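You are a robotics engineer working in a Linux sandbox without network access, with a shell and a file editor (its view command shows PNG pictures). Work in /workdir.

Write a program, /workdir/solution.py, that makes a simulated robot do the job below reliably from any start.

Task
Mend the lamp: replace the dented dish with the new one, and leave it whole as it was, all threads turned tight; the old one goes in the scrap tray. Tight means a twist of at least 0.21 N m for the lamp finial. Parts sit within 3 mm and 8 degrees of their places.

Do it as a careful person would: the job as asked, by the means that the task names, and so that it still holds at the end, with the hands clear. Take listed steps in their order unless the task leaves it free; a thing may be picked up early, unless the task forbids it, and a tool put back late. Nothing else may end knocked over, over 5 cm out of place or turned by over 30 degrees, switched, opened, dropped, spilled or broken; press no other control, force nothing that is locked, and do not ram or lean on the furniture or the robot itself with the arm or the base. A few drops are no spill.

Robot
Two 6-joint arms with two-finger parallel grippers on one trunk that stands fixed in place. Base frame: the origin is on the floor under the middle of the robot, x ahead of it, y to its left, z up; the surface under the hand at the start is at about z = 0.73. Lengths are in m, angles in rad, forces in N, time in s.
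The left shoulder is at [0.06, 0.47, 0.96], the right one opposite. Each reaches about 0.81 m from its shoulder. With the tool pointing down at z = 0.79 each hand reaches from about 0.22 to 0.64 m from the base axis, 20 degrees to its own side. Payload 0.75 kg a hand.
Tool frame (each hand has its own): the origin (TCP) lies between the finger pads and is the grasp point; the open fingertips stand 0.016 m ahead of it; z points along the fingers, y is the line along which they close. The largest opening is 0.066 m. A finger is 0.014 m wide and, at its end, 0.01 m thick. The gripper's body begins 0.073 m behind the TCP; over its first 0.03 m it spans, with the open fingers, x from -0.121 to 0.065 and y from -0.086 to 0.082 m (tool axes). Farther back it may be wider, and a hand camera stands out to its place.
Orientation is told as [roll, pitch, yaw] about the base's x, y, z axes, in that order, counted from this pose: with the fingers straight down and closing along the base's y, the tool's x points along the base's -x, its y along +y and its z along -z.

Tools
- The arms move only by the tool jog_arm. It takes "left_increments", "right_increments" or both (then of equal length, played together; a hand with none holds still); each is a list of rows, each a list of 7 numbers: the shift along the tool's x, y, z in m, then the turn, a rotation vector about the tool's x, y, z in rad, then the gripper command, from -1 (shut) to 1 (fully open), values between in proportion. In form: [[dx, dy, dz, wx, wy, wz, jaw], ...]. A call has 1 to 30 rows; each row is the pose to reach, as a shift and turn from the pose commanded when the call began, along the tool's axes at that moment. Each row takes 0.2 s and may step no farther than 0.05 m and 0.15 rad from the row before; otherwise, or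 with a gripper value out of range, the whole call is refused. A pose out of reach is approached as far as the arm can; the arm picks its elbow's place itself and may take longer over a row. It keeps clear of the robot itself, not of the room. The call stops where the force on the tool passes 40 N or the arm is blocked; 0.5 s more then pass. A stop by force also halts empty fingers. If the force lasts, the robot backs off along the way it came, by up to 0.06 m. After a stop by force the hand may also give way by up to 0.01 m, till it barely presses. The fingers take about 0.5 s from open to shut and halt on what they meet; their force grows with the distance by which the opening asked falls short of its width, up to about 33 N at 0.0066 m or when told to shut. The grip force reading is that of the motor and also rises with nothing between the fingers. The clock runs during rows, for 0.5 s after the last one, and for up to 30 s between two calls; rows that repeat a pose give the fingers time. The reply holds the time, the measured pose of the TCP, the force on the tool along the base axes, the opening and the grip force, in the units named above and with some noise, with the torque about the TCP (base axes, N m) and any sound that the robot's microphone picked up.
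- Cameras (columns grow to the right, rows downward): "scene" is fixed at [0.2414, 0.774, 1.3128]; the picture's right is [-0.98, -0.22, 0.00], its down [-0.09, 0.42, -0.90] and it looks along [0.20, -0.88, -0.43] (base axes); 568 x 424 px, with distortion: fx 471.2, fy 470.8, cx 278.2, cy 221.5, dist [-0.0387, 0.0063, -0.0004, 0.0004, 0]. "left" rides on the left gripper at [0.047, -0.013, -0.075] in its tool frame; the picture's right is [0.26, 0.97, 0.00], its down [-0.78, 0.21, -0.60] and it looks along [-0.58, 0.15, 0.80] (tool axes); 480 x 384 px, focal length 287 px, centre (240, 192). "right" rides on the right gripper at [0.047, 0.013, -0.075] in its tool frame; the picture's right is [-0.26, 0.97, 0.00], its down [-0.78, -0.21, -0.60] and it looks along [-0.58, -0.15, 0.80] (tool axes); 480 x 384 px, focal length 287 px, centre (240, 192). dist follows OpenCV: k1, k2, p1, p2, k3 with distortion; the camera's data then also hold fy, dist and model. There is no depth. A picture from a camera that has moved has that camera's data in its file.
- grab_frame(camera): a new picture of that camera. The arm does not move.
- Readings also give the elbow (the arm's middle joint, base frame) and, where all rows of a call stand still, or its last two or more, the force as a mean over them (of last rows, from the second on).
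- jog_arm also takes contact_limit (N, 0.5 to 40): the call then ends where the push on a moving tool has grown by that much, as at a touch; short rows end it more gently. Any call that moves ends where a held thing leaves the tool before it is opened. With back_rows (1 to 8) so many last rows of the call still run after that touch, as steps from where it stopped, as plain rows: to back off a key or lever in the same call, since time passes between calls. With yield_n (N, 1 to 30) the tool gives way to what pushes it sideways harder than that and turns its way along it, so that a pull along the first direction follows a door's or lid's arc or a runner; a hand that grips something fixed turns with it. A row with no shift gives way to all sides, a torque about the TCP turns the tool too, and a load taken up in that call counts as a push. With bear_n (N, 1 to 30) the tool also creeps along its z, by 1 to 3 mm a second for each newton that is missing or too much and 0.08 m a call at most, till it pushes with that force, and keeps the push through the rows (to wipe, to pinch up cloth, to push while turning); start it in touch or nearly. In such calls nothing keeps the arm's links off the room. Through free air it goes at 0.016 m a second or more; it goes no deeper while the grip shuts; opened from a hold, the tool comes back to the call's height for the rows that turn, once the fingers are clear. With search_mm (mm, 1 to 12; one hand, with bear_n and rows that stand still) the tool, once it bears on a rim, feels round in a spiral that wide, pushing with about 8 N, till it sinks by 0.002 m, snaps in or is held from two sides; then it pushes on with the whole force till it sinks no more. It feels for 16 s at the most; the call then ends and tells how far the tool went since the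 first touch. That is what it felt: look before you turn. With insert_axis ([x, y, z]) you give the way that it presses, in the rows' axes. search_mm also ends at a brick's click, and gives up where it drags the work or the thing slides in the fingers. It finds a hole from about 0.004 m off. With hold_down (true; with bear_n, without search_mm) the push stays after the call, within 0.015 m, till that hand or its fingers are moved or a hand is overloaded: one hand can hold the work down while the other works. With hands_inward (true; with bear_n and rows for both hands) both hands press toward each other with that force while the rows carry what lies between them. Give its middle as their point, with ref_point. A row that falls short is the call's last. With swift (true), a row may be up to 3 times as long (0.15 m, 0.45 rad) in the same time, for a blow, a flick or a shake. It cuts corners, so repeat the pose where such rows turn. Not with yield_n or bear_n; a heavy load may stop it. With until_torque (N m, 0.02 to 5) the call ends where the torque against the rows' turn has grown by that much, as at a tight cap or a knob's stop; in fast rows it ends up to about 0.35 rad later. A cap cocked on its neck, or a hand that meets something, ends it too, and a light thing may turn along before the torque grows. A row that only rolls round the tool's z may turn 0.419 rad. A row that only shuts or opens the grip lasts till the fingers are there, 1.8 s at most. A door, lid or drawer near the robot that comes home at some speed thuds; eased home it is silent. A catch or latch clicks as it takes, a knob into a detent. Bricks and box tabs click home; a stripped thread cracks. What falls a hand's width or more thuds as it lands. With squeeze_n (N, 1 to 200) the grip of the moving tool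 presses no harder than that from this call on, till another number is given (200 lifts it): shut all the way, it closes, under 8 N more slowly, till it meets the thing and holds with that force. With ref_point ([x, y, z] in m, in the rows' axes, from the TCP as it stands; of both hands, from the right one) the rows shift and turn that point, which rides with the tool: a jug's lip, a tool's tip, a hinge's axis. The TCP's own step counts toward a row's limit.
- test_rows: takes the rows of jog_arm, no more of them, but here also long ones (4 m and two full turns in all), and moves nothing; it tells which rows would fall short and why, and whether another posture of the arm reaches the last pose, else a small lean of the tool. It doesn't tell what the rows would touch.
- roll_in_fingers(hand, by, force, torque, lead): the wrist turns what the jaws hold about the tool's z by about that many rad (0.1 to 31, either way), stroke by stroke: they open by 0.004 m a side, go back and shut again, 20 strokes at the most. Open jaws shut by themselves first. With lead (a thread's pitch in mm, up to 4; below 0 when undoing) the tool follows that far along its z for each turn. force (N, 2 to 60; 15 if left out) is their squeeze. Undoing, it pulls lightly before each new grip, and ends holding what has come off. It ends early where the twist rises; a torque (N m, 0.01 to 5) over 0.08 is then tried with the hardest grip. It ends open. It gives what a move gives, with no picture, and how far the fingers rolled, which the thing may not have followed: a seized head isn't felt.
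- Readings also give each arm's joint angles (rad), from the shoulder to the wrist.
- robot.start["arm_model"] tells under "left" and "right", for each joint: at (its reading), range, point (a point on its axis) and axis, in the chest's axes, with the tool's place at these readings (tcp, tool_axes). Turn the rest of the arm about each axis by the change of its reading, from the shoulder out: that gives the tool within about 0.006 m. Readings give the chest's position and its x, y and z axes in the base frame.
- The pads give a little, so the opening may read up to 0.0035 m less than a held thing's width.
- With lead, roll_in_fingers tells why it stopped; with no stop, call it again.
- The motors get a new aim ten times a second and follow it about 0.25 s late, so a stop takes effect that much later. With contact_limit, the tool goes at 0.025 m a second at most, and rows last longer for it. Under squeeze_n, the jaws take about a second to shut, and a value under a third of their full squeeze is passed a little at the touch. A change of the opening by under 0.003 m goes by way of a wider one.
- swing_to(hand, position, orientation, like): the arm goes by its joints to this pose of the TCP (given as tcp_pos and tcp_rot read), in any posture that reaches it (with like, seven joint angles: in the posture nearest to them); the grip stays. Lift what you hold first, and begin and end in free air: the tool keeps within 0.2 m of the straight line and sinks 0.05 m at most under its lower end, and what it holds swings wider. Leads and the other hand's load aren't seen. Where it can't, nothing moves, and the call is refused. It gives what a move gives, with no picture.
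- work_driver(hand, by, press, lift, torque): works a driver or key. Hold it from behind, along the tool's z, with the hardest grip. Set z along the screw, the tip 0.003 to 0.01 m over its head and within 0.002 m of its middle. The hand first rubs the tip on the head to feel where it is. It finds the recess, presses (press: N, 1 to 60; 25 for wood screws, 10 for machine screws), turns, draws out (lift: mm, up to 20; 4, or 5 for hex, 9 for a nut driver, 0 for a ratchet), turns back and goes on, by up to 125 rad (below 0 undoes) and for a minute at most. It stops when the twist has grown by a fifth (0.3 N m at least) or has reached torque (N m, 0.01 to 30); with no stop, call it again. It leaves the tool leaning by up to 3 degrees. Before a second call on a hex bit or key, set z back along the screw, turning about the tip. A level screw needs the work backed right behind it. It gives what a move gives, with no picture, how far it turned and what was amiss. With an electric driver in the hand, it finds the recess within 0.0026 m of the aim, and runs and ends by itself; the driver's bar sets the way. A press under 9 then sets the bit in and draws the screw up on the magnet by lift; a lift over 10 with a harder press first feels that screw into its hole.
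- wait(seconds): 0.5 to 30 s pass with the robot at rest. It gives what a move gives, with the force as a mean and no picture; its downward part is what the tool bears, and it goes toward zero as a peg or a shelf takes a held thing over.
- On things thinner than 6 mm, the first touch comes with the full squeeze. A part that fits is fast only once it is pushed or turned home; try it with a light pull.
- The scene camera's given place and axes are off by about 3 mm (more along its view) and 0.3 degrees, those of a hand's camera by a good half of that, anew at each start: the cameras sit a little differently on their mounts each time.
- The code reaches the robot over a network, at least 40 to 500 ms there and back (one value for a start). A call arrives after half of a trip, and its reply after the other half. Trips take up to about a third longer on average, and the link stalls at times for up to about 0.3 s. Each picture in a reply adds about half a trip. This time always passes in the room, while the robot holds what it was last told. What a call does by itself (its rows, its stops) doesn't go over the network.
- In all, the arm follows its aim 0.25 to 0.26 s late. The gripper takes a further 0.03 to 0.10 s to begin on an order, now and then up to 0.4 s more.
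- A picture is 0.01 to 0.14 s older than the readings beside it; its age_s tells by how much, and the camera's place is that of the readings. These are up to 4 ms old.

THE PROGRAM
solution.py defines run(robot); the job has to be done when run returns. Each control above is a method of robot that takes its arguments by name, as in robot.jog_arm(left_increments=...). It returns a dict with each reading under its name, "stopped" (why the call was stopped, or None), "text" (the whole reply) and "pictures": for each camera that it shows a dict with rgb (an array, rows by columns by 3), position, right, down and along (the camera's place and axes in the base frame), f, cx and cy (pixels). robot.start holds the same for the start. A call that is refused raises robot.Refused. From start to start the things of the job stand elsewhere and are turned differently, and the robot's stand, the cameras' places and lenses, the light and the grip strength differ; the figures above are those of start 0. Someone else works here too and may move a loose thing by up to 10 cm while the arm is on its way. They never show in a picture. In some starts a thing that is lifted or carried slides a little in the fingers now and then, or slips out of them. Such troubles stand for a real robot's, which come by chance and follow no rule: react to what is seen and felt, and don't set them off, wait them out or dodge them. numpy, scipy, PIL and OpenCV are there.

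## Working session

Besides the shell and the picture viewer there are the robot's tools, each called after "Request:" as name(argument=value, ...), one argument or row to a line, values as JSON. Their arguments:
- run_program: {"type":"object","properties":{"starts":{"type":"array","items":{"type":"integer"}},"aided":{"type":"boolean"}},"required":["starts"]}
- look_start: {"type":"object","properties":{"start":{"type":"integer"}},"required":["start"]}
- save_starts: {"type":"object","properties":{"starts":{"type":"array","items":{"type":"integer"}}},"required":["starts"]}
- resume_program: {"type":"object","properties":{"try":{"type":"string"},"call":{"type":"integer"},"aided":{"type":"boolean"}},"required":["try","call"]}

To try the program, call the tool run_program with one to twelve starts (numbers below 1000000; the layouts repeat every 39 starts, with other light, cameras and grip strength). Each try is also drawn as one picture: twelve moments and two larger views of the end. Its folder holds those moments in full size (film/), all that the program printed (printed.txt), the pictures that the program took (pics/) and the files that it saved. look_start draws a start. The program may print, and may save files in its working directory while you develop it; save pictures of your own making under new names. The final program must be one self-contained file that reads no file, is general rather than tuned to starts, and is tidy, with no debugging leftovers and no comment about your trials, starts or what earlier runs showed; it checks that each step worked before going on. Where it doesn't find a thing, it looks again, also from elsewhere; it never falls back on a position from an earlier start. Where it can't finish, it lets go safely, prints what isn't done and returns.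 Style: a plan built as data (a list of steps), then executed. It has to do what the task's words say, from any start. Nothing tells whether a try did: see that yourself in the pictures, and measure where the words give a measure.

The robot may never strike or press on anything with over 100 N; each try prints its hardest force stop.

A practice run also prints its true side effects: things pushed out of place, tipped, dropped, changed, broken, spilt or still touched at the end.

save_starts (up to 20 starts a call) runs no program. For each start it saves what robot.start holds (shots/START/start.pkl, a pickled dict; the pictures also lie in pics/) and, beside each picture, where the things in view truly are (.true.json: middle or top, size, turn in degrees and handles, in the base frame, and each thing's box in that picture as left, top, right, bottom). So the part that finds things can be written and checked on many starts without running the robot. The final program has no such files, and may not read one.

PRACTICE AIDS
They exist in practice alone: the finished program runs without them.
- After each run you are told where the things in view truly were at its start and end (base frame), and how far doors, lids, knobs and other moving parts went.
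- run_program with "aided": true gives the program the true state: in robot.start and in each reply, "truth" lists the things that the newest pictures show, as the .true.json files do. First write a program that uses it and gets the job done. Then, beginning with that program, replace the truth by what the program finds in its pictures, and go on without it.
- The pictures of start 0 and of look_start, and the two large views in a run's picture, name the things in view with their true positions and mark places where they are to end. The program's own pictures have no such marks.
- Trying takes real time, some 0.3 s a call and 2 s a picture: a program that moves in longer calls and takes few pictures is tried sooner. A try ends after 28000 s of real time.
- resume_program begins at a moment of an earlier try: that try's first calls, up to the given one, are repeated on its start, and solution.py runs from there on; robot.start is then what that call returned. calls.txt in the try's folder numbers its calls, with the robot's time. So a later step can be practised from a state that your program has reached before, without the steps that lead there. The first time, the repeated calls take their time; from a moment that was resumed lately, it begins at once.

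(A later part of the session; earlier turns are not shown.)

```bash
cd /workdir/dev; wc -l src/*; cat src/a_geom.py src/b_shapes.py
```

```text
   95 src/a_geom.py
  168 src/b_shapes.py
  158 src/c_vision.py
  273 src/d_arm.py
  185 src/e_job.py
  237 src/f_handle.py
  205 src/g_steps.py
 1321 total
"""Mend the temple lamp: swap its dented dish for the new one and tighten the finial again.

The hand cameras find each thing by fitting its outline to the picture. The same fit shows how
far the hand leans from what the motors read, so every grip is aimed relative to the thing itself.
Lengths are in m and angles in rad, except in the shape tables (mm, degrees).
"""
from collections import namedtuple

import cv2
import numpy as np
from scipy.spatial.transform import Rotation

MM = 0.001
UP = np.array([0.0, 0.0, 1.0])
TURN = 2 * np.pi


class Trouble(Exception):
    """A step did not work."""


class Dropped(Trouble):
    """The part is no longer in the fingers."""


# ---------------------------------------------------------------- geometry

def rot(vector):
    return Rotation.from_rotvec(vector).as_matrix()


def rotvec(matrix):
    return Rotation.from_matrix(matrix).as_rotvec()


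def norm(v):
    return np.linalg.norm(v, axis=-1)


def unit(v):
    return v / np.maximum(norm(v), 1e-12)[..., None]


def bearing(v):
    return np.arctan2(v[..., 1], v[..., 0])


def wrap(angle, period=TURN):
    return (angle + period / 2) % period - period / 2


def turn_onto(a, b):
    """The shortest rotation that takes direction a to direction b."""
    axis = np.cross(a, b)
    return rot(unit(axis) * np.arctan2(norm(axis), a @ b))


class Pose:
    """A place p and axes R (columns). Called on points, it maps them to the outer frame."""

    def __init__(self, p=(0, 0, 0), R=np.eye(3)):
        self.p, self.R = np.array(p, float), np.array(R, float)

    def __call__(self, points):
        return np.asarray(points) @ self.R.T + self.p

    def __matmul__(self, other):
        return Pose(self(other.p), self.R @ other.R)

    def __add__(self, shift):
        return Pose(self.p + shift, self.R)

    @property
    def inv(self):
        return Pose(-self.R.T @ self.p, self.R.T)

    @property
    def z(self):
        return self.R[:, 2]

    @property
    def yaw(self):
        return bearing((turn_onto(self.z, UP) @ self.R)[:, 0])

    def turned(self, R, about):
        return Pose(about + R @ (self.p - about), R @ self.R)

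    def toward(self, other, share):
        return Pose(self.p + share * (other.p - self.p), rot(share * rotvec(other.R @ self.R.T)) @ self.R)


def upright(p, yaw=0.0):
    return Pose(p, rot(yaw * UP))


# ---------------------------------------------------------------- shapes of the things
# edges(eye, step) gives points on the lines that an eye sees, their directions, and the outward
# normal where a line is part of the silhouette. hides(points, rays) tells which points lie behind
# the shape, from samples along their lines of sight. cloud holds points on its surface.

class Lathe:
    """A turned body, from its outline (radius, height), bottom first."""

    def __init__(self, outline, bore=0.0):
        self.outline = np.reshape(outline, (-1, 2)) * MM
        self.bore = bore * MM
        (_, bottom), (_, top) = self.outline[[0, -1]]
        heights = np.r_[self.outline[:, 1], np.arange(bottom, top, 0.012)]
        radii = np.interp(heights, *self.outline.T[::-1])
        self.cloud = np.array([[r * np.cos(a), r * np.sin(a), z]
                               for r, z in zip(radii, heights) for a in np.arange(16) * TURN / 16])

    def edges(self, eye, step):
        line = np.vstack([[self.bore, self.outline[0, 1]], self.outline, [self.bore, self.outline[-1, 1]]])
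        sides = np.diff(line, axis=0)
        normals = unit(sides[:, ::-1] * [1, -1])
        away = norm(eye[:2]) + 1e-9
        rows = [np.zeros((0, 9))]
        for start, side, n in zip(line, sides, normals):
            lever = n[0] * start[0] - n[1] * (eye[2] - start[1])
            if abs(lever) < abs(n[0]) * away:
                count = max(1, round(norm(side) / step))
                grazing = np.arccos(lever / (n[0] * away))
                rows += [[*(start + side * (k + 0.5) / count), angle, *unit(side), 0, *n, 1]
                         for k in range(count) for angle in (-grazing, grazing)]
        corners = list(zip(line[1:-1], normals[:-1], normals[1:]))
        if self.bore:
            inward = np.array([-1, 0])
            corners += [(line[0], inward, normals[0]), (line[-1], normals[-1], inward)]
        for (r, z), below, above in corners:
            if below[0] * above[1] > below[1] * above[0]:
                angles = np.linspace(-np.pi, np.pi, max(8, int(TURN * r / step)), endpoint=False)
                one, two = (n[0] * (away * np.cos(angles) - r) + n[1] * (eye[2] - z) > 0 for n in (below, above))
                ring = np.tile([r, z, 0, 0, 0, 1, *unit(below + above), 0], (len(angles), 1))
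                ring[:, 2], ring[:, 8] = angles, (one != two) & (r > self.bore)
                rows.append(ring[(one != two) | (one & two & (below @ above < 0.6))])
        r, z, angle, along_r, along_z, around, normal_r, normal_z, outer = np.vstack(rows).T[..., None]
        out = np.hstack([np.cos(angle + bearing(eye)), np.sin(angle + bearing(eye)), 0 * angle])
        return (out * r + UP * z, out * along_r + UP * along_z + np.cross(UP, out) * around,
                (out * normal_r + UP * normal_z) * outer)

    def hides(self, points, rays):
        radius = np.interp(rays[..., 2], *self.outline.T[::-1], left=0, right=0)
        return (np.hypot(rays[..., 0], rays[..., 1]) < radius - 0.4 * MM).any(1)


class Bowl:
    """The five-spouted bowl of a dish, from its rim (angle from a spout, radius), its height,
    and its dents (angle, depth, half width)."""

    def __init__(self, rim, height, dents=()):
        self.table = np.reshape(rim, (-1, 2)) * [np.pi / 180, MM]
        self.dents = np.reshape(dents, (-1, 3)) * [np.pi / 180, MM, np.pi / 180]
        self.height = height * MM
        self.cloud = self.rim(np.arange(30) * TURN / 30)

    def rim(self, angle):
        middle, depth, width = self.dents.T
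        dent = np.exp(-0.5 * (wrap(angle[:, None] - middle) / width) ** 2) @ depth
        r = np.interp(np.abs(wrap(angle, SPOUTS)), *self.table.T) - dent
        return np.stack([r * np.cos(angle), r * np.sin(angle), self.height - 0.47 * dent], -1)

    def edges(self, eye, step):
        angle = np.linspace(0, TURN, int(0.25 / step), endpoint=False)
        outer, along = self.rim(angle), unit(self.rim(angle + 0.02) - self.rim(angle - 0.02))
        inner = outer * [0.928, 0.928, 1.02]
        return np.r_[outer, inner], np.r_[along, along], np.r_[np.cross(along, UP), 0 * along]

    def hides(self, points, rays):
        def depth(q):
            share = norm(q[..., :2]) / np.interp(np.abs(wrap(bearing(q), SPOUTS)), *self.table.T)
            floor = self.height * np.maximum((share - 0.45) / 0.55, 0.16)
            return np.minimum(q[..., 2] - floor, self.height - q[..., 2])

        held_in = (depth(points) > -MM) & (points[:, 2] > 7 * MM) & (rays[:, -1, 2] > points[:, 2] + 0.04)
        return (depth(rays) > 0.3 * MM).any(1) & ~held_in


class Tray:
    """A square tray, from its half widths at the bottom and the rim, and its height."""

    def __init__(self, bottom, rim, height):
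        self.rings = ((bottom * MM, 0.0), (rim * MM, height * MM))
        self.cloud = self.edges(UP, 0.015)[0]

    def edges(self, eye, step):
        rows = []
        for out in np.array([[1, 0, 0], [0, 1, 0], [-1, 0, 0], [0, -1, 0]]):
            along, facing = np.cross(UP, out), eye @ out > self.rings[1][0] + 0.1 * eye[2]
            for half, z in self.rings[0 if facing else 1:]:
                rows += [(out * half + along * s + UP * z, along, out * (not (facing and z)))
                         for s in np.arange(0.012 - half, half - 0.012, step)]
        return np.transpose(rows, (1, 0, 2))

    def hides(self, points, rays):
        return np.zeros(len(points), bool)


class Fingers:
    """The straight edges of the two open fingers, in the tool frame."""

    OUTLINE = np.array([[25, 27.8, -55], [9, 0.5, 15.5], [-0.4, -0.2, 14], [-27.3, 7.5, -55]]) * MM
    hides = Tray.hides

    @classmethod
    def corners(cls, width):
        return [(cls.OUTLINE + [0, width / 2, 0]) * [1, side, 1] for side in (-1, 1)]

    def edges(self, eye, step):
        rows = [(a + (b - a) * share, unit(b - a), np.zeros(3))
                for finger in self.corners(OPEN) for a, b in zip(finger, finger[1:])
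                for share in np.linspace(0, 1, int(norm(b - a) / step) + 3)[1:-1]]
        return np.transpose(rows, (1, 0, 2))


OPEN = 0.066          # largest opening of the fingers
SPOUTS = TURN / 5     # angle between two spouts of a dish
BOARD = 0.745         # rough height of the work board
ROD_TIP = 0.203       # above the bottom of the foot
PITCH = 0.001         # of the finial's thread

HUB = Lathe([21.3, 0, 21, 3.5, 11.3, 3.6, 11.2, 14, 12.1, 15, 12.3, 34, 13.1, 35.5, 13.7, 40], 3.5)
RIM = [0, 59, 2.5, 58.2, 5, 56.2, 8, 53.1, 12, 49.5, 18, 47.7, 36, 47.6]
SHAPES = {
    'foot': [Lathe([58, 0, 59, 3.6, 56, 7.4, 50.3, 13.8, 43.7, 20, 35, 26, 22, 31, 15, 34, 12, 37, 15.5, 40, 14, 44]),
             Lathe([3, 44, 3, ROD_TIP / MM])],
    'long stem': [Lathe([14, 0, 15.5, 1.6, 15.6, 4.8, 13.5, 6.5, 9.5, 8, 13.2, 11.8, 14.5, 16, 14.5, 20.6, 13, 24.6,
                         9.5, 29, 13, 33.4, 14.5, 37.4, 14.5, 42, 13.2, 46.2, 9.5, 50, 13.5, 51.5, 15.6, 53.2,
                         15.5, 56.4, 14, 58], 3.5)],
    'dented dish': [HUB, Bowl(RIM, 21.8, [178.5, 5.5, 10.4, 252, 4.6, 8.3, 323.6, 7.9, 13.8])],
    'new dish': [HUB, Bowl(RIM, 21.8)],
    'short stem': [Lathe([14.4, 0, 15.7, 1.4, 15.7, 5.2, 13.5, 6.5, 9.5, 8, 12.5, 10, 13.6, 13, 12.3, 16, 9.4, 18,
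                          12.3, 20, 13.6, 23, 12.5, 26, 9.5, 28, 13.5, 29.5, 15.7, 30.8, 15.7, 34.6, 14.4, 36], 3.5)],
    'collar': [Lathe([14.4, 0, 17.7, 2.3, 20.1, 4.8, 21.5, 8.5, 21.6, 18], 3.5)],
    'finial': [Lathe([14.7, 0, 14.6, 14.2, 7.6, 16.3, 11.3, 19.3, 13, 23, 12.8, 26.9, 10.6, 30.9, 5.5, 34, 8, 35.8,
                      4, 38.1, 4.5, 41.1, 3.1, 47, 0.4, 52])],
    'tray': [Tray(73, 75, 24)],
}

# seat: height of the part's bottom in the lamp. The pads, 'ahead' of the TCP, take it at the
# height 'grip', where it is 'width' wide; they come to it with the given opening.
Part = namedtuple('Part', 'seat height grip ahead width opening')
PARTS = {
    'foot': Part(0.0, 0.044, 0, 0, 0, 0),
    'long stem': Part(0.044, 0.058, 0, 0, 0, 0),
    'dented dish': Part(0.102, 0.040, 0.037, 0.0, 0.0265, 0.052),
    'new dish': Part(0.102, 0.040, 0.037, 0.0, 0.0265, 0.052),
    'short stem': Part(0.142, 0.036, 0.032, -0.006, 0.0296, OPEN),
    'collar': Part(0.178, 0.018, 0.014, 0.007, 0.0425, OPEN),
    'finial': Part(0.196, 0.052, 0.010, 0.010, 0.0283, OPEN),
}


def model_of(name):
    """A model is a list of (shape, height of its bottom)."""
    return [(shape, 0.0) for shape in SHAPES[name]]


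def cloud_of(model):
    points = np.vstack([shape.cloud + level * UP for shape, level in model])
    return points[np.unique(np.round(points / 0.012), axis=0, return_index=True)[1]]
```

```bash
cd /workdir/dev; cat src/c_vision.py
```

```text
# ---------------------------------------------------------------- finding a shape in a picture

# score: the share of its visible edge points that a fit found; count: how many are visible;
# on_red: the share of its silhouette that stands out from the board; merit: for ranking fits.
Fit = namedtuple('Fit', 'pose score count on_red merit', defaults=(0.0, 0, 0.0, 0.0))


def best_of(fits):
    return max(fits, key=lambda fit: fit.merit)


def sample(image, uv, mode=cv2.INTER_LINEAR):
    grid = np.clip(uv, -9, 9999).astype(np.float32).reshape(len(uv), -1, 2)
    return cv2.remap(image, grid, None, mode).reshape(uv.shape[:-1] + image.shape[2:])


def doubled(normals):
    """Directions as (cos, sin) of twice their angle, so that opposite ones are alike."""
    return np.stack([normals[:, 0] ** 2 - normals[:, 1] ** 2, 2 * normals[:, 0] * normals[:, 1]], 1)


def uncertainty(pose, pivot, shift, lean=0.002, spin=0.002, aim=0.0):
    """Covariance of a pose's (shift, turn): its own, and that of the camera's aim about the pivot."""
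    own = np.diag(np.r_[np.broadcast_to(shift, 3), lean, lean, spin] ** 2)
    lever = np.r_[np.cross(np.eye(3), pose.p - pivot).T, np.eye(3)]
    return own + lever @ lever.T * aim ** 2


class Picture:
    """A hand camera's picture, as maps of its edges and of the board's red."""

    def __init__(self, shot, tool, mount):
        self.rgb, self.tool, self.camera = shot['rgb'], tool, tool @ mount
        self.f, self.centre = shot['f'], np.array([shot['cx'], shot['cy']]) - 0.5
        smooth = cv2.GaussianBlur(self.rgb.astype(np.float32), (0, 0), 0.8)
        gx, gy = (cv2.Sobel(smooth, -1, *order) / 8 for order in ((1, 0), (0, 1)))
        xx, yy, xy = (gx * gx).sum(2), (gy * gy).sum(2), (gx * gy).sum(2)
        self.tensor = np.dstack([xx - yy, 2 * xy, xx + yy])
        self.field = self.tensor[..., :2] / (self.tensor[..., 2:] + 60)
        self.red = np.clip((np.log(smooth + 8) @ np.float32([1, -2, 1]) - 0.15) / 0.35, 0, 1)
        self.free = np.zeros(xx.shape, np.uint8)
        self.free[3:-3, 3:-3] = 1

    def project(self, points):
        local = (points - self.camera.p) @ self.camera.R
        return local[..., :2] / np.maximum(local[..., 2:], 0.005) * self.f + self.centre

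    def shows(self, uv):
        return sample(self.free, uv, cv2.INTER_NEAREST) > 0

    def cover(self, uv):
        """Leaves the region around these picture points out of all later fits."""
        hull = cv2.convexHull(np.round(uv).astype(np.int32))
        cv2.fillPoly(self.free, [hull], 0)
        cv2.polylines(self.free, [hull], True, 0, 7)

    def cover_fingers(self, width):
        for corners in Fingers.corners(width):
            a, b, c, d = self.project(self.tool(corners))
            self.cover(np.array([b + 900 * unit(a - b), b, c, c + 900 * unit(d - c)]))

    def cover_thing(self, model, pose):
        points = pose(np.vstack([shape.cloud + level * UP for shape, level in model]))
        if ((points - self.camera.p) @ self.camera.z).min() > 0.01:
            self.cover(self.project(points))

    def outline(self, model, pose, spacing=3.0):
        """The model's visible edges in its own frame: rows of point, direction, normal, shape number."""
        eye = pose.inv(self.camera.p)
        rows = []
        for number, (shape, level) in enumerate(model):
            step = spacing * norm(eye - (level + 0.02) * UP) / self.f
            points, along, outward = shape.edges(eye - level * UP, step)
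            rows.append(np.c_[points + level * UP, along, outward, np.full(len(points), number)])
        edges = np.vstack(rows)
        rays = edges[:, None, :3] + unit(eye - edges[:, None, :3]) * np.linspace(0.04, 0.42, 45)[:, None] ** 2
        for shape, level in model:
            seen = ~shape.hides(edges[:, :3] - level * UP, rays - level * UP)
            edges, rays = edges[seen], rays[seen]
        return edges

    def lines(self, edges, pose):
        """The edge points in space, in the picture, and their outward normals in the picture."""
        points = pose(edges[:, :3])
        uv = self.project(points)
        along, outward = (self.project(points + 1e-4 * edges[:, k:k + 3] @ pose.R.T) - uv for k in (3, 6))
        normals = unit(along)[:, ::-1] * [1, -1]
        return points, uv, normals * np.where((outward * normals).sum(1) < 0, -1, 1)[:, None]

    def match(self, edges, pose, reach):
        """For each edge point: how a step of the pose moves it, how far along its normal the picture has
        that edge, how surely, how much redder it is outside, and whether the point is in view."""
        points, uv, normals = self.lines(edges, pose)
        offsets = np.arange(-reach - 1, reach + 1.1, 0.5)
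        across = uv[:, None] + offsets[:, None] * normals[:, None]
        tensor = sample(self.tensor, across)
        strength = np.sqrt(np.maximum(2 * (tensor[..., :2] * doubled(normals)[:, None]).sum(2) - tensor[..., 2], 0))
        outside, inside = (sample(self.red, across + side * normals[:, None]) for side in (2.5, -2.5))
        redder = (outside - inside) * edges[:, 6:9].any(1)[:, None]
        merit = ((1 + 0.8 * redder) * strength / (strength + 12) * np.exp(-0.5 * (offsets / reach) ** 2))[:, 1:-1]
        merit *= (strength[:, 1:-1] >= strength[:, :-2]) & (strength[:, 1:-1] > strength[:, 2:])
        each, best = np.arange(len(uv)), merit.argmax(1) + 1
        before, peak, after = (strength[each, best + k] for k in (-1, 0, 1))
        offset = offsets[best] + np.clip((before - after) / np.minimum(before - 2 * peak + after, -1e-6), -1, 1) / 4
        sure = (merit.max(1) > 0) * peak ** 2 / (peak ** 2 + 40) * np.minimum(1 + 0.8 * redder[each, best], 1)
        slope = np.c_[normals * self.f, -(normals * (uv - self.centre)).sum(1)] @ self.camera.R.T
        slope /= np.maximum((points - self.camera.p) @ self.camera.z, 0.005)[:, None]
        return np.c_[slope, np.cross(points - pose.p, slope)], offset, sure, redder[each, best], self.shows(uv)

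    def refine(self, model, pose, prior, spread, rounds=((8, 6), (4, 3, 2), (2, 2))):
        """Robust Gauss-Newton fit of the pose; spread is its covariance around the prior."""
        stiffness = np.linalg.inv(spread)
        for reaches in rounds:
            edges = self.outline(model, pose)
            if len(edges) < 8:
                return Fit(pose)
            for reach in reaches:
                jacobian, offset, sure, redder, shown = self.match(edges, pose, reach)
                drift = np.r_[pose.p - prior.p, rotvec(pose.R @ prior.R.T)]
                step = np.zeros(6)
                for _ in range(4):
                    weight = 0.25 * shown * sure / ((reach / 3) ** 2 + (offset - jacobian @ step) ** 2)
                    step = np.linalg.solve(jacobian.T * weight @ jacobian + stiffness,
                                           jacobian.T @ (weight * offset) - stiffness @ drift)
                pose = Pose(pose.p + step[:3], rot(step[3:]) @ pose.R)
        good = shown * sure * np.exp(-0.5 * ((offset - jacobian @ step) / 0.9) ** 2)
        count, silhouette = int(shown.sum()), (shown & edges[:, 6:9].any(1)).sum()
        return Fit(pose, good.sum() / max(count, 1), count, good @ redder / max(silhouette, 1),
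                   good @ (1 + 0.8 * redder) - 0.25 * count)

    def search(self, model, priors, spread, tries=4000, keep=4):
        """Tries many poses around the priors on blurred edge maps, then refines the best few."""
        fields = [cv2.GaussianBlur(self.field * self.free[..., None], (0, 0), blur) for blur in (5, 3.5, 2.5)]
        random, root = np.random.default_rng(0), np.linalg.cholesky(spread)
        hopefuls = []
        for prior in priors:
            edges = self.outline(model, prior, 6.0)
            if len(edges) < 8:
                continue
            edges = edges[::len(edges) // 160 + 1]
            points, _, normals = self.lines(edges, prior)
            best = np.zeros((1, 6))
            for field, count, width in zip(fields, (tries, tries // 3, tries // 4), (1, 0.25, 0.1)):
                steps = best[np.arange(count) % len(best)] + width * random.normal(size=(count, 6)) @ root.T
                steps = np.r_[best, steps]
                uv = self.project((points - prior.p) @ rot(-steps[:, 3:]) + prior.p + steps[:, None, :3])
                score = (sample(field, uv) * doubled(normals)).sum(2).mean(1)
                order = np.argsort(-score)[:40]
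                best = steps[order]
            tried = []
            for k in order:
                if all(norm(uv[k] - uv[other]).mean() > 6 for other in tried):
                    tried.append(k)
                    hopefuls.append((score[k], Pose(prior.p + steps[k, :3], rot(steps[k, 3:]) @ prior.R), prior))
        hopefuls.sort(key=lambda h: -h[0])
        fits = [self.refine(model, pose, prior, spread) for _, pose, prior in hopefuls[:keep]]
        return best_of(fits + [self.refine(model, priors[0], priors[0], spread, ((4, 3), (2, 2)))])
```

```bash
cd /workdir/dev; cat src/d_arm.py
```

```text
# ---------------------------------------------------------------- moving an arm
# Joints: heading, rise of the upper arm, bend of the elbow, forearm roll, wrist pitch, hand roll.

LOWEST = np.array([-2.2, 0.19, 0.1, -2.2, 0.28, -2.95])
HIGHEST = np.array([2.2, 2.6, 2.6, 2.2, 2.12, 2.95])
FINGERS_DOWN = np.diag([-1.0, 1.0, -1.0])


def euler(axes, angles):
    return Rotation.from_euler(axes, angles).as_matrix()


def camera_pose(shot):
    return Pose(shot['position'], rot(rotvec(np.transpose([shot['right'], shot['down'], shot['along']]))))


class Arm:
    """One arm. Its poses are those of the true hand, as far as its camera has shown them."""

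    def __init__(self, robot, side):
        self.robot, self.side = robot, side
        model = robot.start['arm_model'][side]
        shoulder, elbow, wrist = np.array(model['point'])[[1, 3, 5]]
        self.shoulder = shoulder + robot.start['chest position']
        self.upper, self.fore, self.hand = norm(elbow - shoulder), norm(wrist - elbow), norm(model['tcp'] - wrist)
        self.true_turn = np.eye(3)      # from the hand's axes as read to its true axes
        self.ways = np.zeros(6)         # at which end of its play each joint stands
        self.jaw = 1.0
        self.load = self.load_pose = None
        self.note(robot.start)
        self.given_mount = self.mount = self.as_read.inv @ camera_pose(robot.start['pictures'][side])

    def note(self, reply):
        self.reply = reply
        self.as_read = Pose(self.read('tcp_pos'), euler('xyz', self.read('tcp_rot')) @ FINGERS_DOWN)

    def read(self, name):
        return np.array(self.reply[f'{self.side}_{name}'])

    @property
    def tool(self):
        return Pose(self.as_read.p, self.true_turn @ self.as_read.R)

    @property
    def q(self):
        return self.solve(self.tool)[0]

    def heading_to(self, point):
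        return bearing(point - self.shoulder)

    def solve(self, pose):
        """The joints for a pose, and how far the arm could still stretch there."""
        R = self.true_turn.T @ pose.R
        wrist = pose.p - self.hand * R[:, 2] - self.shoulder
        a, b, c = self.upper, self.fore, norm(wrist)
        bend = np.arccos(np.clip((c * c - a * a - b * b) / (2 * a * b), -1, 1))
        rise = np.arctan2(wrist[2], norm(wrist[:2])) + np.arctan2(b * np.sin(bend), a + b * np.cos(bend))
        M = euler('ZY', [bearing(wrist), np.pi / 2 - rise + bend]).T @ R
        q = [bearing(wrist), rise, bend, bearing(M[:, 2]), np.arccos(np.clip(M[2, 2], -1, 1)), bearing(M[2] * [-1, 1, 0])]
        return np.array(q), a + b - c

    def reaches(self, pose, spare=0.005):
        q, stretch = self.solve(pose)
        return stretch >= spare and (q > LOWEST).all() and (q < HIGHEST).all()

    def links(self, q):
        """Elbow, wrist, TCP and hand axes (as read) for rows of joints."""
        heading, rise, bend = np.atleast_2d(q).T[:3]
        upper = euler('ZY', np.c_[heading, np.pi / 2 - rise])
        fore = euler('ZY', np.c_[heading, np.pi / 2 - rise + bend])
        R = fore @ euler('ZYZ', np.atleast_2d(q)[:, 3:])
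        elbow = self.shoulder + self.upper * upper[..., 2]
        wrist = elbow + self.fore * fore[..., 2]
        return elbow, wrist, wrist + self.hand * R[..., 2], R

    def within_reach(self, pose):
        """The pose, with the fingers tipped outward as far as it takes to reach it."""
        sideways = rot(self.heading_to(pose.p) * UP)[:, 1]
        for tip in np.arange(0, 1.0, 0.03):
            tipped = pose.turned(rot(-tip * sideways), pose.p)
            if self.solve(tipped)[1] >= 0.008:
                break
        return tipped

    def boxes(self):
        """Boxes in the tool frame (lowest and highest corner) that hold the hand and its load."""
        half = self.read('width') / 2
        boxes = [[[-0.014, -half - 0.016, -0.02], [0.014, half + 0.016, 0.016]],
                 [[-0.03, -half - 0.03, -0.073], [0.03, half + 0.03, -0.02]],
                 [[-0.121, -0.088, -0.14], [0.067, 0.088, -0.073]],
                 [[-0.05, -0.05, -0.24], [0.05, 0.05, -0.14]]]
        return np.array(boxes)

    def body(self):
        """Points on this arm, for the other one to keep away from."""
        elbow, wrist, _, _ = self.links(self.q)
        corners = [np.where([k & 1, k & 2, k & 4], high, low) for low, high in self.boxes() for k in range(8)]
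        return np.vstack([np.linspace(self.shoulder, elbow[0], 7), np.linspace(elbow[0], wrist[0], 7), self.tool(corners)])

    def gaps(self, q, obstacles):
        """For rows of joints, the least distance to the obstacles (rows of point and radius)."""
        elbow, wrist, tcp, R = self.links(q)
        R = self.true_turn @ R
        points, radius = obstacles[:, :3], obstacles[:, 3]
        local = (points - tcp[:, None]) @ R
        gaps = [norm(np.maximum(np.maximum(low - local, local - high), 0)) for low, high in self.boxes()]
        axis, offset = unit(wrist - elbow)[:, None], points - elbow[:, None]
        gaps.append(norm(offset - axis * np.clip((offset * axis).sum(2), 0, self.fore)[..., None]) - 0.04)
        if self.load:
            local = self.load_pose.inv(local)
            girth = max(norm(shape.cloud[:, :2]).max() for shape in SHAPES[self.load])
            half = PARTS[self.load].height / 2
            gaps.append(np.hypot(np.maximum(norm(local[..., :2]) - girth, 0),
                                 np.maximum(np.abs(local[..., 2] - half) - half, 0)))
        body = np.array([[x, y, -0.073] for x in (-0.121, 0.067) for y in (-0.088, 0.088)])
        lowest = (tcp[:, 2:] + R[:, 2] @ body.T).min(1)
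        return np.minimum((np.min(gaps, 0) - radius).min(1), lowest - BOARD)

    def jog(self, rows, **options):
        rows = [[*map(float, row), self.jaw] for row in rows]
        self.note(self.robot.jog_arm(**{self.side + '_increments': rows}, **options))
        stopped = self.reply['stopped']
        if stopped and 'left the tool' in stopped:
            raise Dropped(f'the {self.load} slipped out of the fingers')
        return stopped

    def aim_for(self, q):
        """A joint trails its aim by its play. The shoulder's play and sag grow with the arm's lever."""
        lever = self.upper * np.cos(q[1]) + self.fore * np.cos(q[1] - q[2])
        play, sag = np.array([[2, 1.5 + 22 * lever, 5.5, 4, 4, 3], [0, 40 * lever, 0, 0, 0, 0]]) / 1000
        return q + self.ways * play + sag

    def follow(self, path, pace=1.0, relax=False, **options):
        """Goes through rows of joints, aiming beyond each by the joints' play. Returns why it stopped.
        With relax, the aim comes back to the middle of the play at the end, so that nothing creeps on."""
        fine = [self.q]
        for q in path:
            _, _, tcp, R = self.links(np.linspace(fine[-1], q, 9))
            shift = norm(np.diff(tcp, axis=0)).max() / 0.03
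            turn = norm(rotvec(R[1:] @ R[:-1].transpose(0, 2, 1))).max() / 0.095
            fine += list(np.linspace(fine[-1], q, int(8 * max(shift, turn) / pace) + 2)[1:])
        for first in range(1, len(fine), 26):
            last = self.q
            aims = [self.aim_for(last)]
            for q in fine[first:first + 26]:
                self.ways = np.where(np.abs(q - last) > 0.0008, np.sign(q - last), self.ways)
                aims.append(self.aim_for(q))
                last = q
            if relax and last is fine[-1]:
                self.ways = np.zeros(6)
                aims += [aims[-1]] * 2 + [self.aim_for(last)] * 2
            _, _, tcp, R = self.links(aims)
            stopped = self.jog(np.c_[(tcp[1:] - tcp[0]) @ R[0], rotvec(R[0].T @ R[1:])], **options)
            if stopped and not options:
                raise Trouble(f'the {self.side} arm was stopped: {stopped}')
            if stopped:
                return stopped
        return None

    def move(self, goal, pace=0.6, relax=True):
        """Moves the TCP on a straight line."""
        start = self.tool
        count = int(norm(goal.p - start.p) / (0.025 * pace)) + 1
        path = [self.solve(self.within_reach(start.toward(goal, (k + 1) / count)))[0] for k in range(count)]
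        if np.abs(np.diff([self.q, *path], axis=0)).max() > 2:
            raise Trouble(f'the {self.side} wrist cannot turn that way')
        self.follow(path, pace, relax)

    def settle(self, goal, within=(0.001, 0.001, 0.0015)):
        """Moves there, and again until the hand has arrived within these limits along its axes."""
        for attempt in range(8):
            miss = goal.inv @ self.tool
            if norm(miss.p / within) < 1 + 0.1 * attempt and norm(rotvec(miss.R)) < 0.015:
                break
            self.move(goal)

    def travel(self, goal, obstacles):
        """Goes to a pose by the shortest way that keeps clear of the obstacles."""
        ends = self.q, self.solve(goal)[0]
        if not self.reaches(goal, 0.002):
            raise Trouble(f'the {self.side} hand cannot reach {goal.p.round(3)}')

        def raised(pose, height, pull):
            inward = -rot(self.heading_to(pose.p) * UP)[:, 0]
            via = self.within_reach(pose + max(height - pose.p[2], 0) * UP + pull * inward)
            return np.clip(self.solve(via)[0], LOWEST, HIGHEST)

        def cost(route):
            legs = list(zip(route, route[1:]))
            path = np.vstack([np.linspace(a, b, int(np.abs(b - a)[:5].max() / 0.03 + abs(b - a)[5] / 0.15) + 2)
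                              for a, b in legs])
            gaps = self.gaps(path, obstacles)
            _, _, tcp, _ = self.links(path)
            steps = norm(np.diff(tcp, axis=0)) + 0.03 * np.abs(np.diff(path[:, 5]))
            blocked = gaps.min() < min(0.012, gaps[0] - 0.003, gaps[-1] - 0.003)
            return 100 * blocked + steps @ (1 + (np.maximum(0.05 - gaps[1:], 0) / 0.01) ** 2), gaps.min()

        least, gap = cost(ends)
        route = ends
        if gap < 0.04:
            for height in (0.0, 0.9, 0.97, 1.04, 1.1):
                for pull in (0.0, 0.08, 0.18):
                    one, two = raised(self.tool, height, pull), raised(goal, height, pull)
                    for vias in ([one], [two], [one, two]):
                        price = cost([ends[0], *vias, ends[1]])[0]
                        if price < least:
                            least, route = price, [ends[0], *vias, ends[1]]
        if least >= 100:
            raise Trouble(f'the {self.side} hand has no free way to {goal.p.round(3)}')
        self.follow(route[1:], relax=True)

    def strain(self, poses, obstacles):
        """For each pose, how cramped and contorted the arm is there; infinite where it will not do."""
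        solved = [self.solve(pose) for pose in poses]
        q, stretch = (np.array(column) for column in zip(*solved))
        possible = (stretch > 0.008) & (q > LOWEST).all(1) & (q < HIGHEST).all(1)
        gaps = np.zeros(len(q))
        if possible.any():
            gaps[possible] = self.gaps(q[possible], obstacles)
        costs = 60 * np.maximum(0.045 - gaps, 0) + 15 * np.maximum(0.03 - stretch, 0) + 2 * np.maximum(0.55 - q[:, 4], 0)
        costs += 0.3 * np.abs(q[:, 3]) + 0.1 * np.abs(q[:, 5]) + 2 * (np.abs(q[:, 5]) > 2.7)
        return np.where(gaps > 0.012, costs, np.inf)

    def roll(self, by, step=0.38, **options):
        """Turns the hand about its own z. Returns why it stopped."""
        count = int(abs(by) / step) + 1
        self.ways[5] = np.sign(by)
        return self.jog([[0, 0, 0, 0, 0, by * (k + 1) / count] for k in range(count)], **options)

    def open(self, width=OPEN):
        """Opens the fingers, after taking off any downward push that would make the hand sink."""
        push = self.read('wrist_force')[2] - 4
        if push > 0 and self.jaw == -1:
            self.jog([np.r_[min(push, 15) * MM * self.tool.R[2], 0, 0, 0]])
            self.ways = np.zeros(6)
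        self.jaw = 2 * width / OPEN - 1
        self.jog([np.zeros(6)])

    def shut(self, force):
        self.jaw = -1.0
        self.jog([np.zeros(6)], squeeze_n=force)
        return float(self.read('width'))

    def pressing(self, force):
        """The options for a move in which the hand bears straight down with this force."""
        return dict(bear_n=force, insert_axis=(-self.tool.R[2]).tolist())

    def press_down(self, force, depth, **options):
        """Lowers the hand by about this depth, or until it bears on something."""
        self.jog(np.zeros((int(depth / 0.004) + 1, 6)), **self.pressing(force), **options)

    def twist(self, readings=1):
        """The torque with which the hand turns about its own z."""
        total = 0.0
        for k in range(readings):
            if k:
                self.note(self.robot.wait(seconds=0.5))
            total -= self.read('wrist_torque') @ self.tool.z
        return total / readings

    def picture(self, covered=True):
        shot = self.robot.grab_frame(camera=self.side)['pictures'][self.side]
        self.as_read = camera_pose(shot) @ self.given_mount.inv
        picture = Picture(shot, self.tool, self.mount)
        if covered:
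            self.cover_hand(picture)
        return picture

    def cover_hand(self, picture):
        picture.cover_fingers(self.read('width'))
        if self.load:
            picture.cover_thing(model_of(self.load), self.tool @ self.load_pose)
```

```bash
cd /workdir/dev; cat src/e_job.py
```

```text
# ---------------------------------------------------------------- what is where

CELL = 0.005
GRID = np.stack(np.meshgrid(np.arange(0.1, 0.85, CELL), np.arange(-0.7, 0.6, CELL), [0.0], indexing='ij'), -1)[:, :, 0]
# Hand poses for an overview (x, y to the arm's own side, z, outward lean), and for waiting.
OVERVIEWS = [(0.25, 0.17, 1.17, -0.12), (0.35, 0.17, 1.17, 0.12), (0.3, 0.34, 1.15, 0.0), (0.43, 0.14, 1.1, 0.2)]
REST = (0.27, 0.42, 1.12, 0.0)
# Radius and height of the patch that a standing thing makes on the red board.
PATCH = {'lamp': (0.057, 0.005), 'tray': (0.08, 0.02), 'new dish': (0.052, 0.022), 'dented dish': (0.052, 0.022),
         'short stem': (0.018, 0.02), 'collar': (0.021, 0.015), 'finial': (0.017, 0.02)}
SURE = 0.45           # share of its outline that a fit has to find
THREAD = 6.0 * TURN   # of the finial, from tight to free


def hand_pose(p, heading, lean):
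    """Fingers down, leaning toward the heading, and closing across it."""
    return Pose(p, euler('ZY', [heading, np.pi - lean]))


def disc(radius):
    size = 2 * round(radius / CELL) + 1
    return cv2.getStructuringElement(cv2.MORPH_ELLIPSE, (size, size)).astype(np.float32)


class Bench:
    """The two arms, and what their cameras have shown."""

    def __init__(self, robot):
        self.left, self.right = self.arms = Arm(robot, 'left'), Arm(robot, 'right')
        self.stack = ['foot', 'long stem', 'dented dish', 'short stem', 'collar', 'finial']
        self.at = {}                                  # the lamp, the tray and the loose parts
        self.bare = np.zeros(GRID.shape[:2], bool)    # where the board was seen
        self.undone = 0.0                             # how far the finial is unscrewed

    def other(self, arm):
        return self.right if arm is self.left else self.left

    def model(self, name):
        if name != 'lamp':
            return model_of(name)
        return [(shape, self.level(part)) for part in self.stack for shape in SHAPES[part]]

    def level(self, part):
        return PARTS[part].seat + (part == 'finial') * np.clip(self.undone, 0, THREAD) / TURN * PITCH

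    def seat(self, part):
        return self.at['lamp'] + self.level(part) * UP

    def home(self, part):
        """The thing that a part belongs to just now, and the part's own pose."""
        return ('lamp', self.seat(part)) if part in self.stack else (part, self.at[part])

    def solids(self, ignore=None):
        """Rows of point and radius on all that stands on the board, and on the card behind it."""
        clouds = [np.zeros((0, 3))] + [pose(cloud_of(self.model(name))) for name, pose in self.at.items() if name != ignore]
        if self.bare.any():
            far_edge = GRID[self.bare][:, 0].max()
            clouds.append([[far_edge + 0.01 + 0.5 * z, y, BOARD + z]
                           for y in np.arange(-0.6, 0.5, 0.05) for z in np.arange(0, 0.3, 0.04)])
        return np.pad(np.vstack(clouds), ((0, 0), (0, 1)))

    def travel(self, arm, goal):
        other = np.pad(self.other(arm).body(), ((0, 0), (0, 1)), constant_values=0.045)
        arm.travel(goal, np.r_[self.solids(), other])

    def fit(self, picture, name, guess, shift, aim, any_yaw=False):
        """Fits a standing thing near the guess."""
        model = self.model(name)
        kinds = [type(shape) for shape, _ in model]
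        period = SPOUTS if Bowl in kinds else TURN / 4 if Tray in kinds else 0.0
        yaws = np.arange(6) * period / 6 if any_yaw and period else [0.0]
        spread = uncertainty(guess, picture.tool.p, shift, spin=0.08 if period else 0.002, aim=aim)
        priors = [upright(guess.p, guess.yaw + yaw) for yaw in yaws]
        fits = [picture.search(model, priors, spread, 4000 if len(priors) == 1 else 1500)]
        if fits[0].score > 0.3 and any(shape in SHAPES['dented dish'][1:] for shape, _ in model):
            for k in range(1, 5):
                pose = fits[0].pose @ upright([0, 0, 0], k * SPOUTS)
                fits.append(picture.refine(model, pose, upright(guess.p, pose.yaw), spread, ((4, 3, 2), (2, 2))))
        return best_of(fits)

    def accept(self, arm, picture, name, fit):
        """Takes a fit as true. The thing stands upright, so what lean it seems to have is the hand's."""
        level = turn_onto(fit.pose.z, UP)
        arm.true_turn = level @ arm.true_turn
        picture.tool, picture.camera = (pose.turned(level, picture.tool.p) for pose in (picture.tool, picture.camera))
        self.at[name] = fit.pose.turned(level, picture.tool.p)

    def look(self, arm, name, picture=None, near=False):
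        """Looks for a thing at its known place, and notes exactly where it is."""
        picture = picture or arm.picture()
        tries = [(0.003, 0.012, False)] * near + [(0.012, 0.035, False), (0.02, 0.035, True)]
        for shift, aim, any_yaw in tries:
            fit = self.fit(picture, name, self.at[name], [shift, shift, min(shift, 0.006)], aim, any_yaw)
            if fit.score > SURE and fit.count >= 40:
                self.accept(arm, picture, name, fit)
                return True
        return False

    def top_view(self, picture, height):
        """The picture laid on a level plane: where it shows red, and where it shows anything."""
        uv = picture.project(GRID + height * UP)
        return sample(picture.red, uv), picture.shows(uv).astype(np.float32)

    def spot(self, arm, picture, name):
        """Searches a whole picture for a thing that stands on the board."""
        radius, height = PATCH[name]
        red, seen = self.top_view(picture, BOARD + height)

        def share(image, inner, outer):
            total = [cv2.filter2D(x, -1, disc(outer)) - (inner > 0) * cv2.filter2D(x, -1, disc(inner))
                     for x in (image * seen, seen)]
            return total[0] / (total[1] + 0.1 * disc(outer).sum())

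        likely = share(1 - red, 0, 0.85 * radius) * share(red, 1.15 * radius, 1.15 * radius + 0.02)
        fits = []
        for _ in range(3):
            place = GRID.reshape(-1, 3)[likely.argmax()]
            if likely.max() < 0.2:
                break
            likely[norm(GRID - place) < radius] = 0
            fit = self.fit(picture, name, upright(place + BOARD * UP), [0.008, 0.008, 0.006], 0.035, any_yaw=True)
            if fit.score > (0.5 if name == 'lamp' else 0.63) and fit.count >= 50:
                fits.append(fit)
        if fits:
            self.accept(arm, picture, name, best_of(fits))
        return bool(fits)

    def go_to(self, arm, view):
        x, y, z, lean = view
        goal = arm.within_reach(hand_pose([x, np.sign(arm.shoulder[1]) * y, z], 0.0, lean))
        if norm(goal.p - arm.tool.p) > 0.02:
            self.travel(arm, goal)

    def call(self, arm):
        """Makes room for this arm."""
        self.go_to(self.other(arm), REST)
        return arm

    def nearest(self, place):
        """The arm nearer to a place; the right one in doubt, as it has more room for parts."""
        left, right = (norm(place - arm.shoulder) for arm in self.arms)
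        return self.left if left < right - 0.025 else self.right

    def find(self, arm, name):
        """Searches for a thing that is not where it was, from one viewpoint after another."""
        if self.spot(arm, arm.picture(), name):
            return
        for seeker in (arm, self.other(arm)):
            for view in OVERVIEWS:
                self.go_to(seeker, view)
                if self.spot(seeker, seeker.picture(), name):
                    self.call(arm)
                    return
            self.go_to(seeker, REST)
        raise Trouble(f'the {name} is nowhere to be seen')

    def calibrate(self, arm, picture):
        """Finds the camera's true place on the hand from the fingers in its picture."""
        fit = picture.search([(Fingers(), 0.0)], [picture.tool], np.eye(6) * 0.002 ** 2)
        if fit.score > SURE:
            arm.mount = fit.pose.inv @ picture.camera
            picture.camera = picture.tool @ arm.mount

    def survey(self):
        """Finds the lamp, the new dish, the tray and the free parts of the board."""
        wanted = ('lamp', 'tray', 'new dish')
        for arm in self.arms:
            arm.move(arm.tool + max(1.1 - arm.tool.p[2], 0.005) * UP)
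        for arm in sorted(self.arms, key=lambda arm: abs(arm.tool.p[1])):
            if abs(arm.tool.p[1]) < 0.17:
                self.go_to(arm, OVERVIEWS[0])
        for number, view in enumerate(OVERVIEWS):
            for arm in self.arms:
                self.go_to(arm, view)
                picture = arm.picture(covered=False)
                self.calibrate(arm, picture)
                picture.cover_fingers(OPEN)
                if [name for name in wanted if self.spot(arm, picture, name)]:
                    red, seen = self.top_view(picture, BOARD)
                    self.bare |= cv2.morphologyEx(np.uint8(red * seen > 0.6), cv2.MORPH_OPEN, np.uint8(disc(0.01))) > 0
            if number and all(name in self.at for name in wanted):
                return
        raise Trouble('not found: ' + ', '.join(name for name in wanted if name not in self.at))
```

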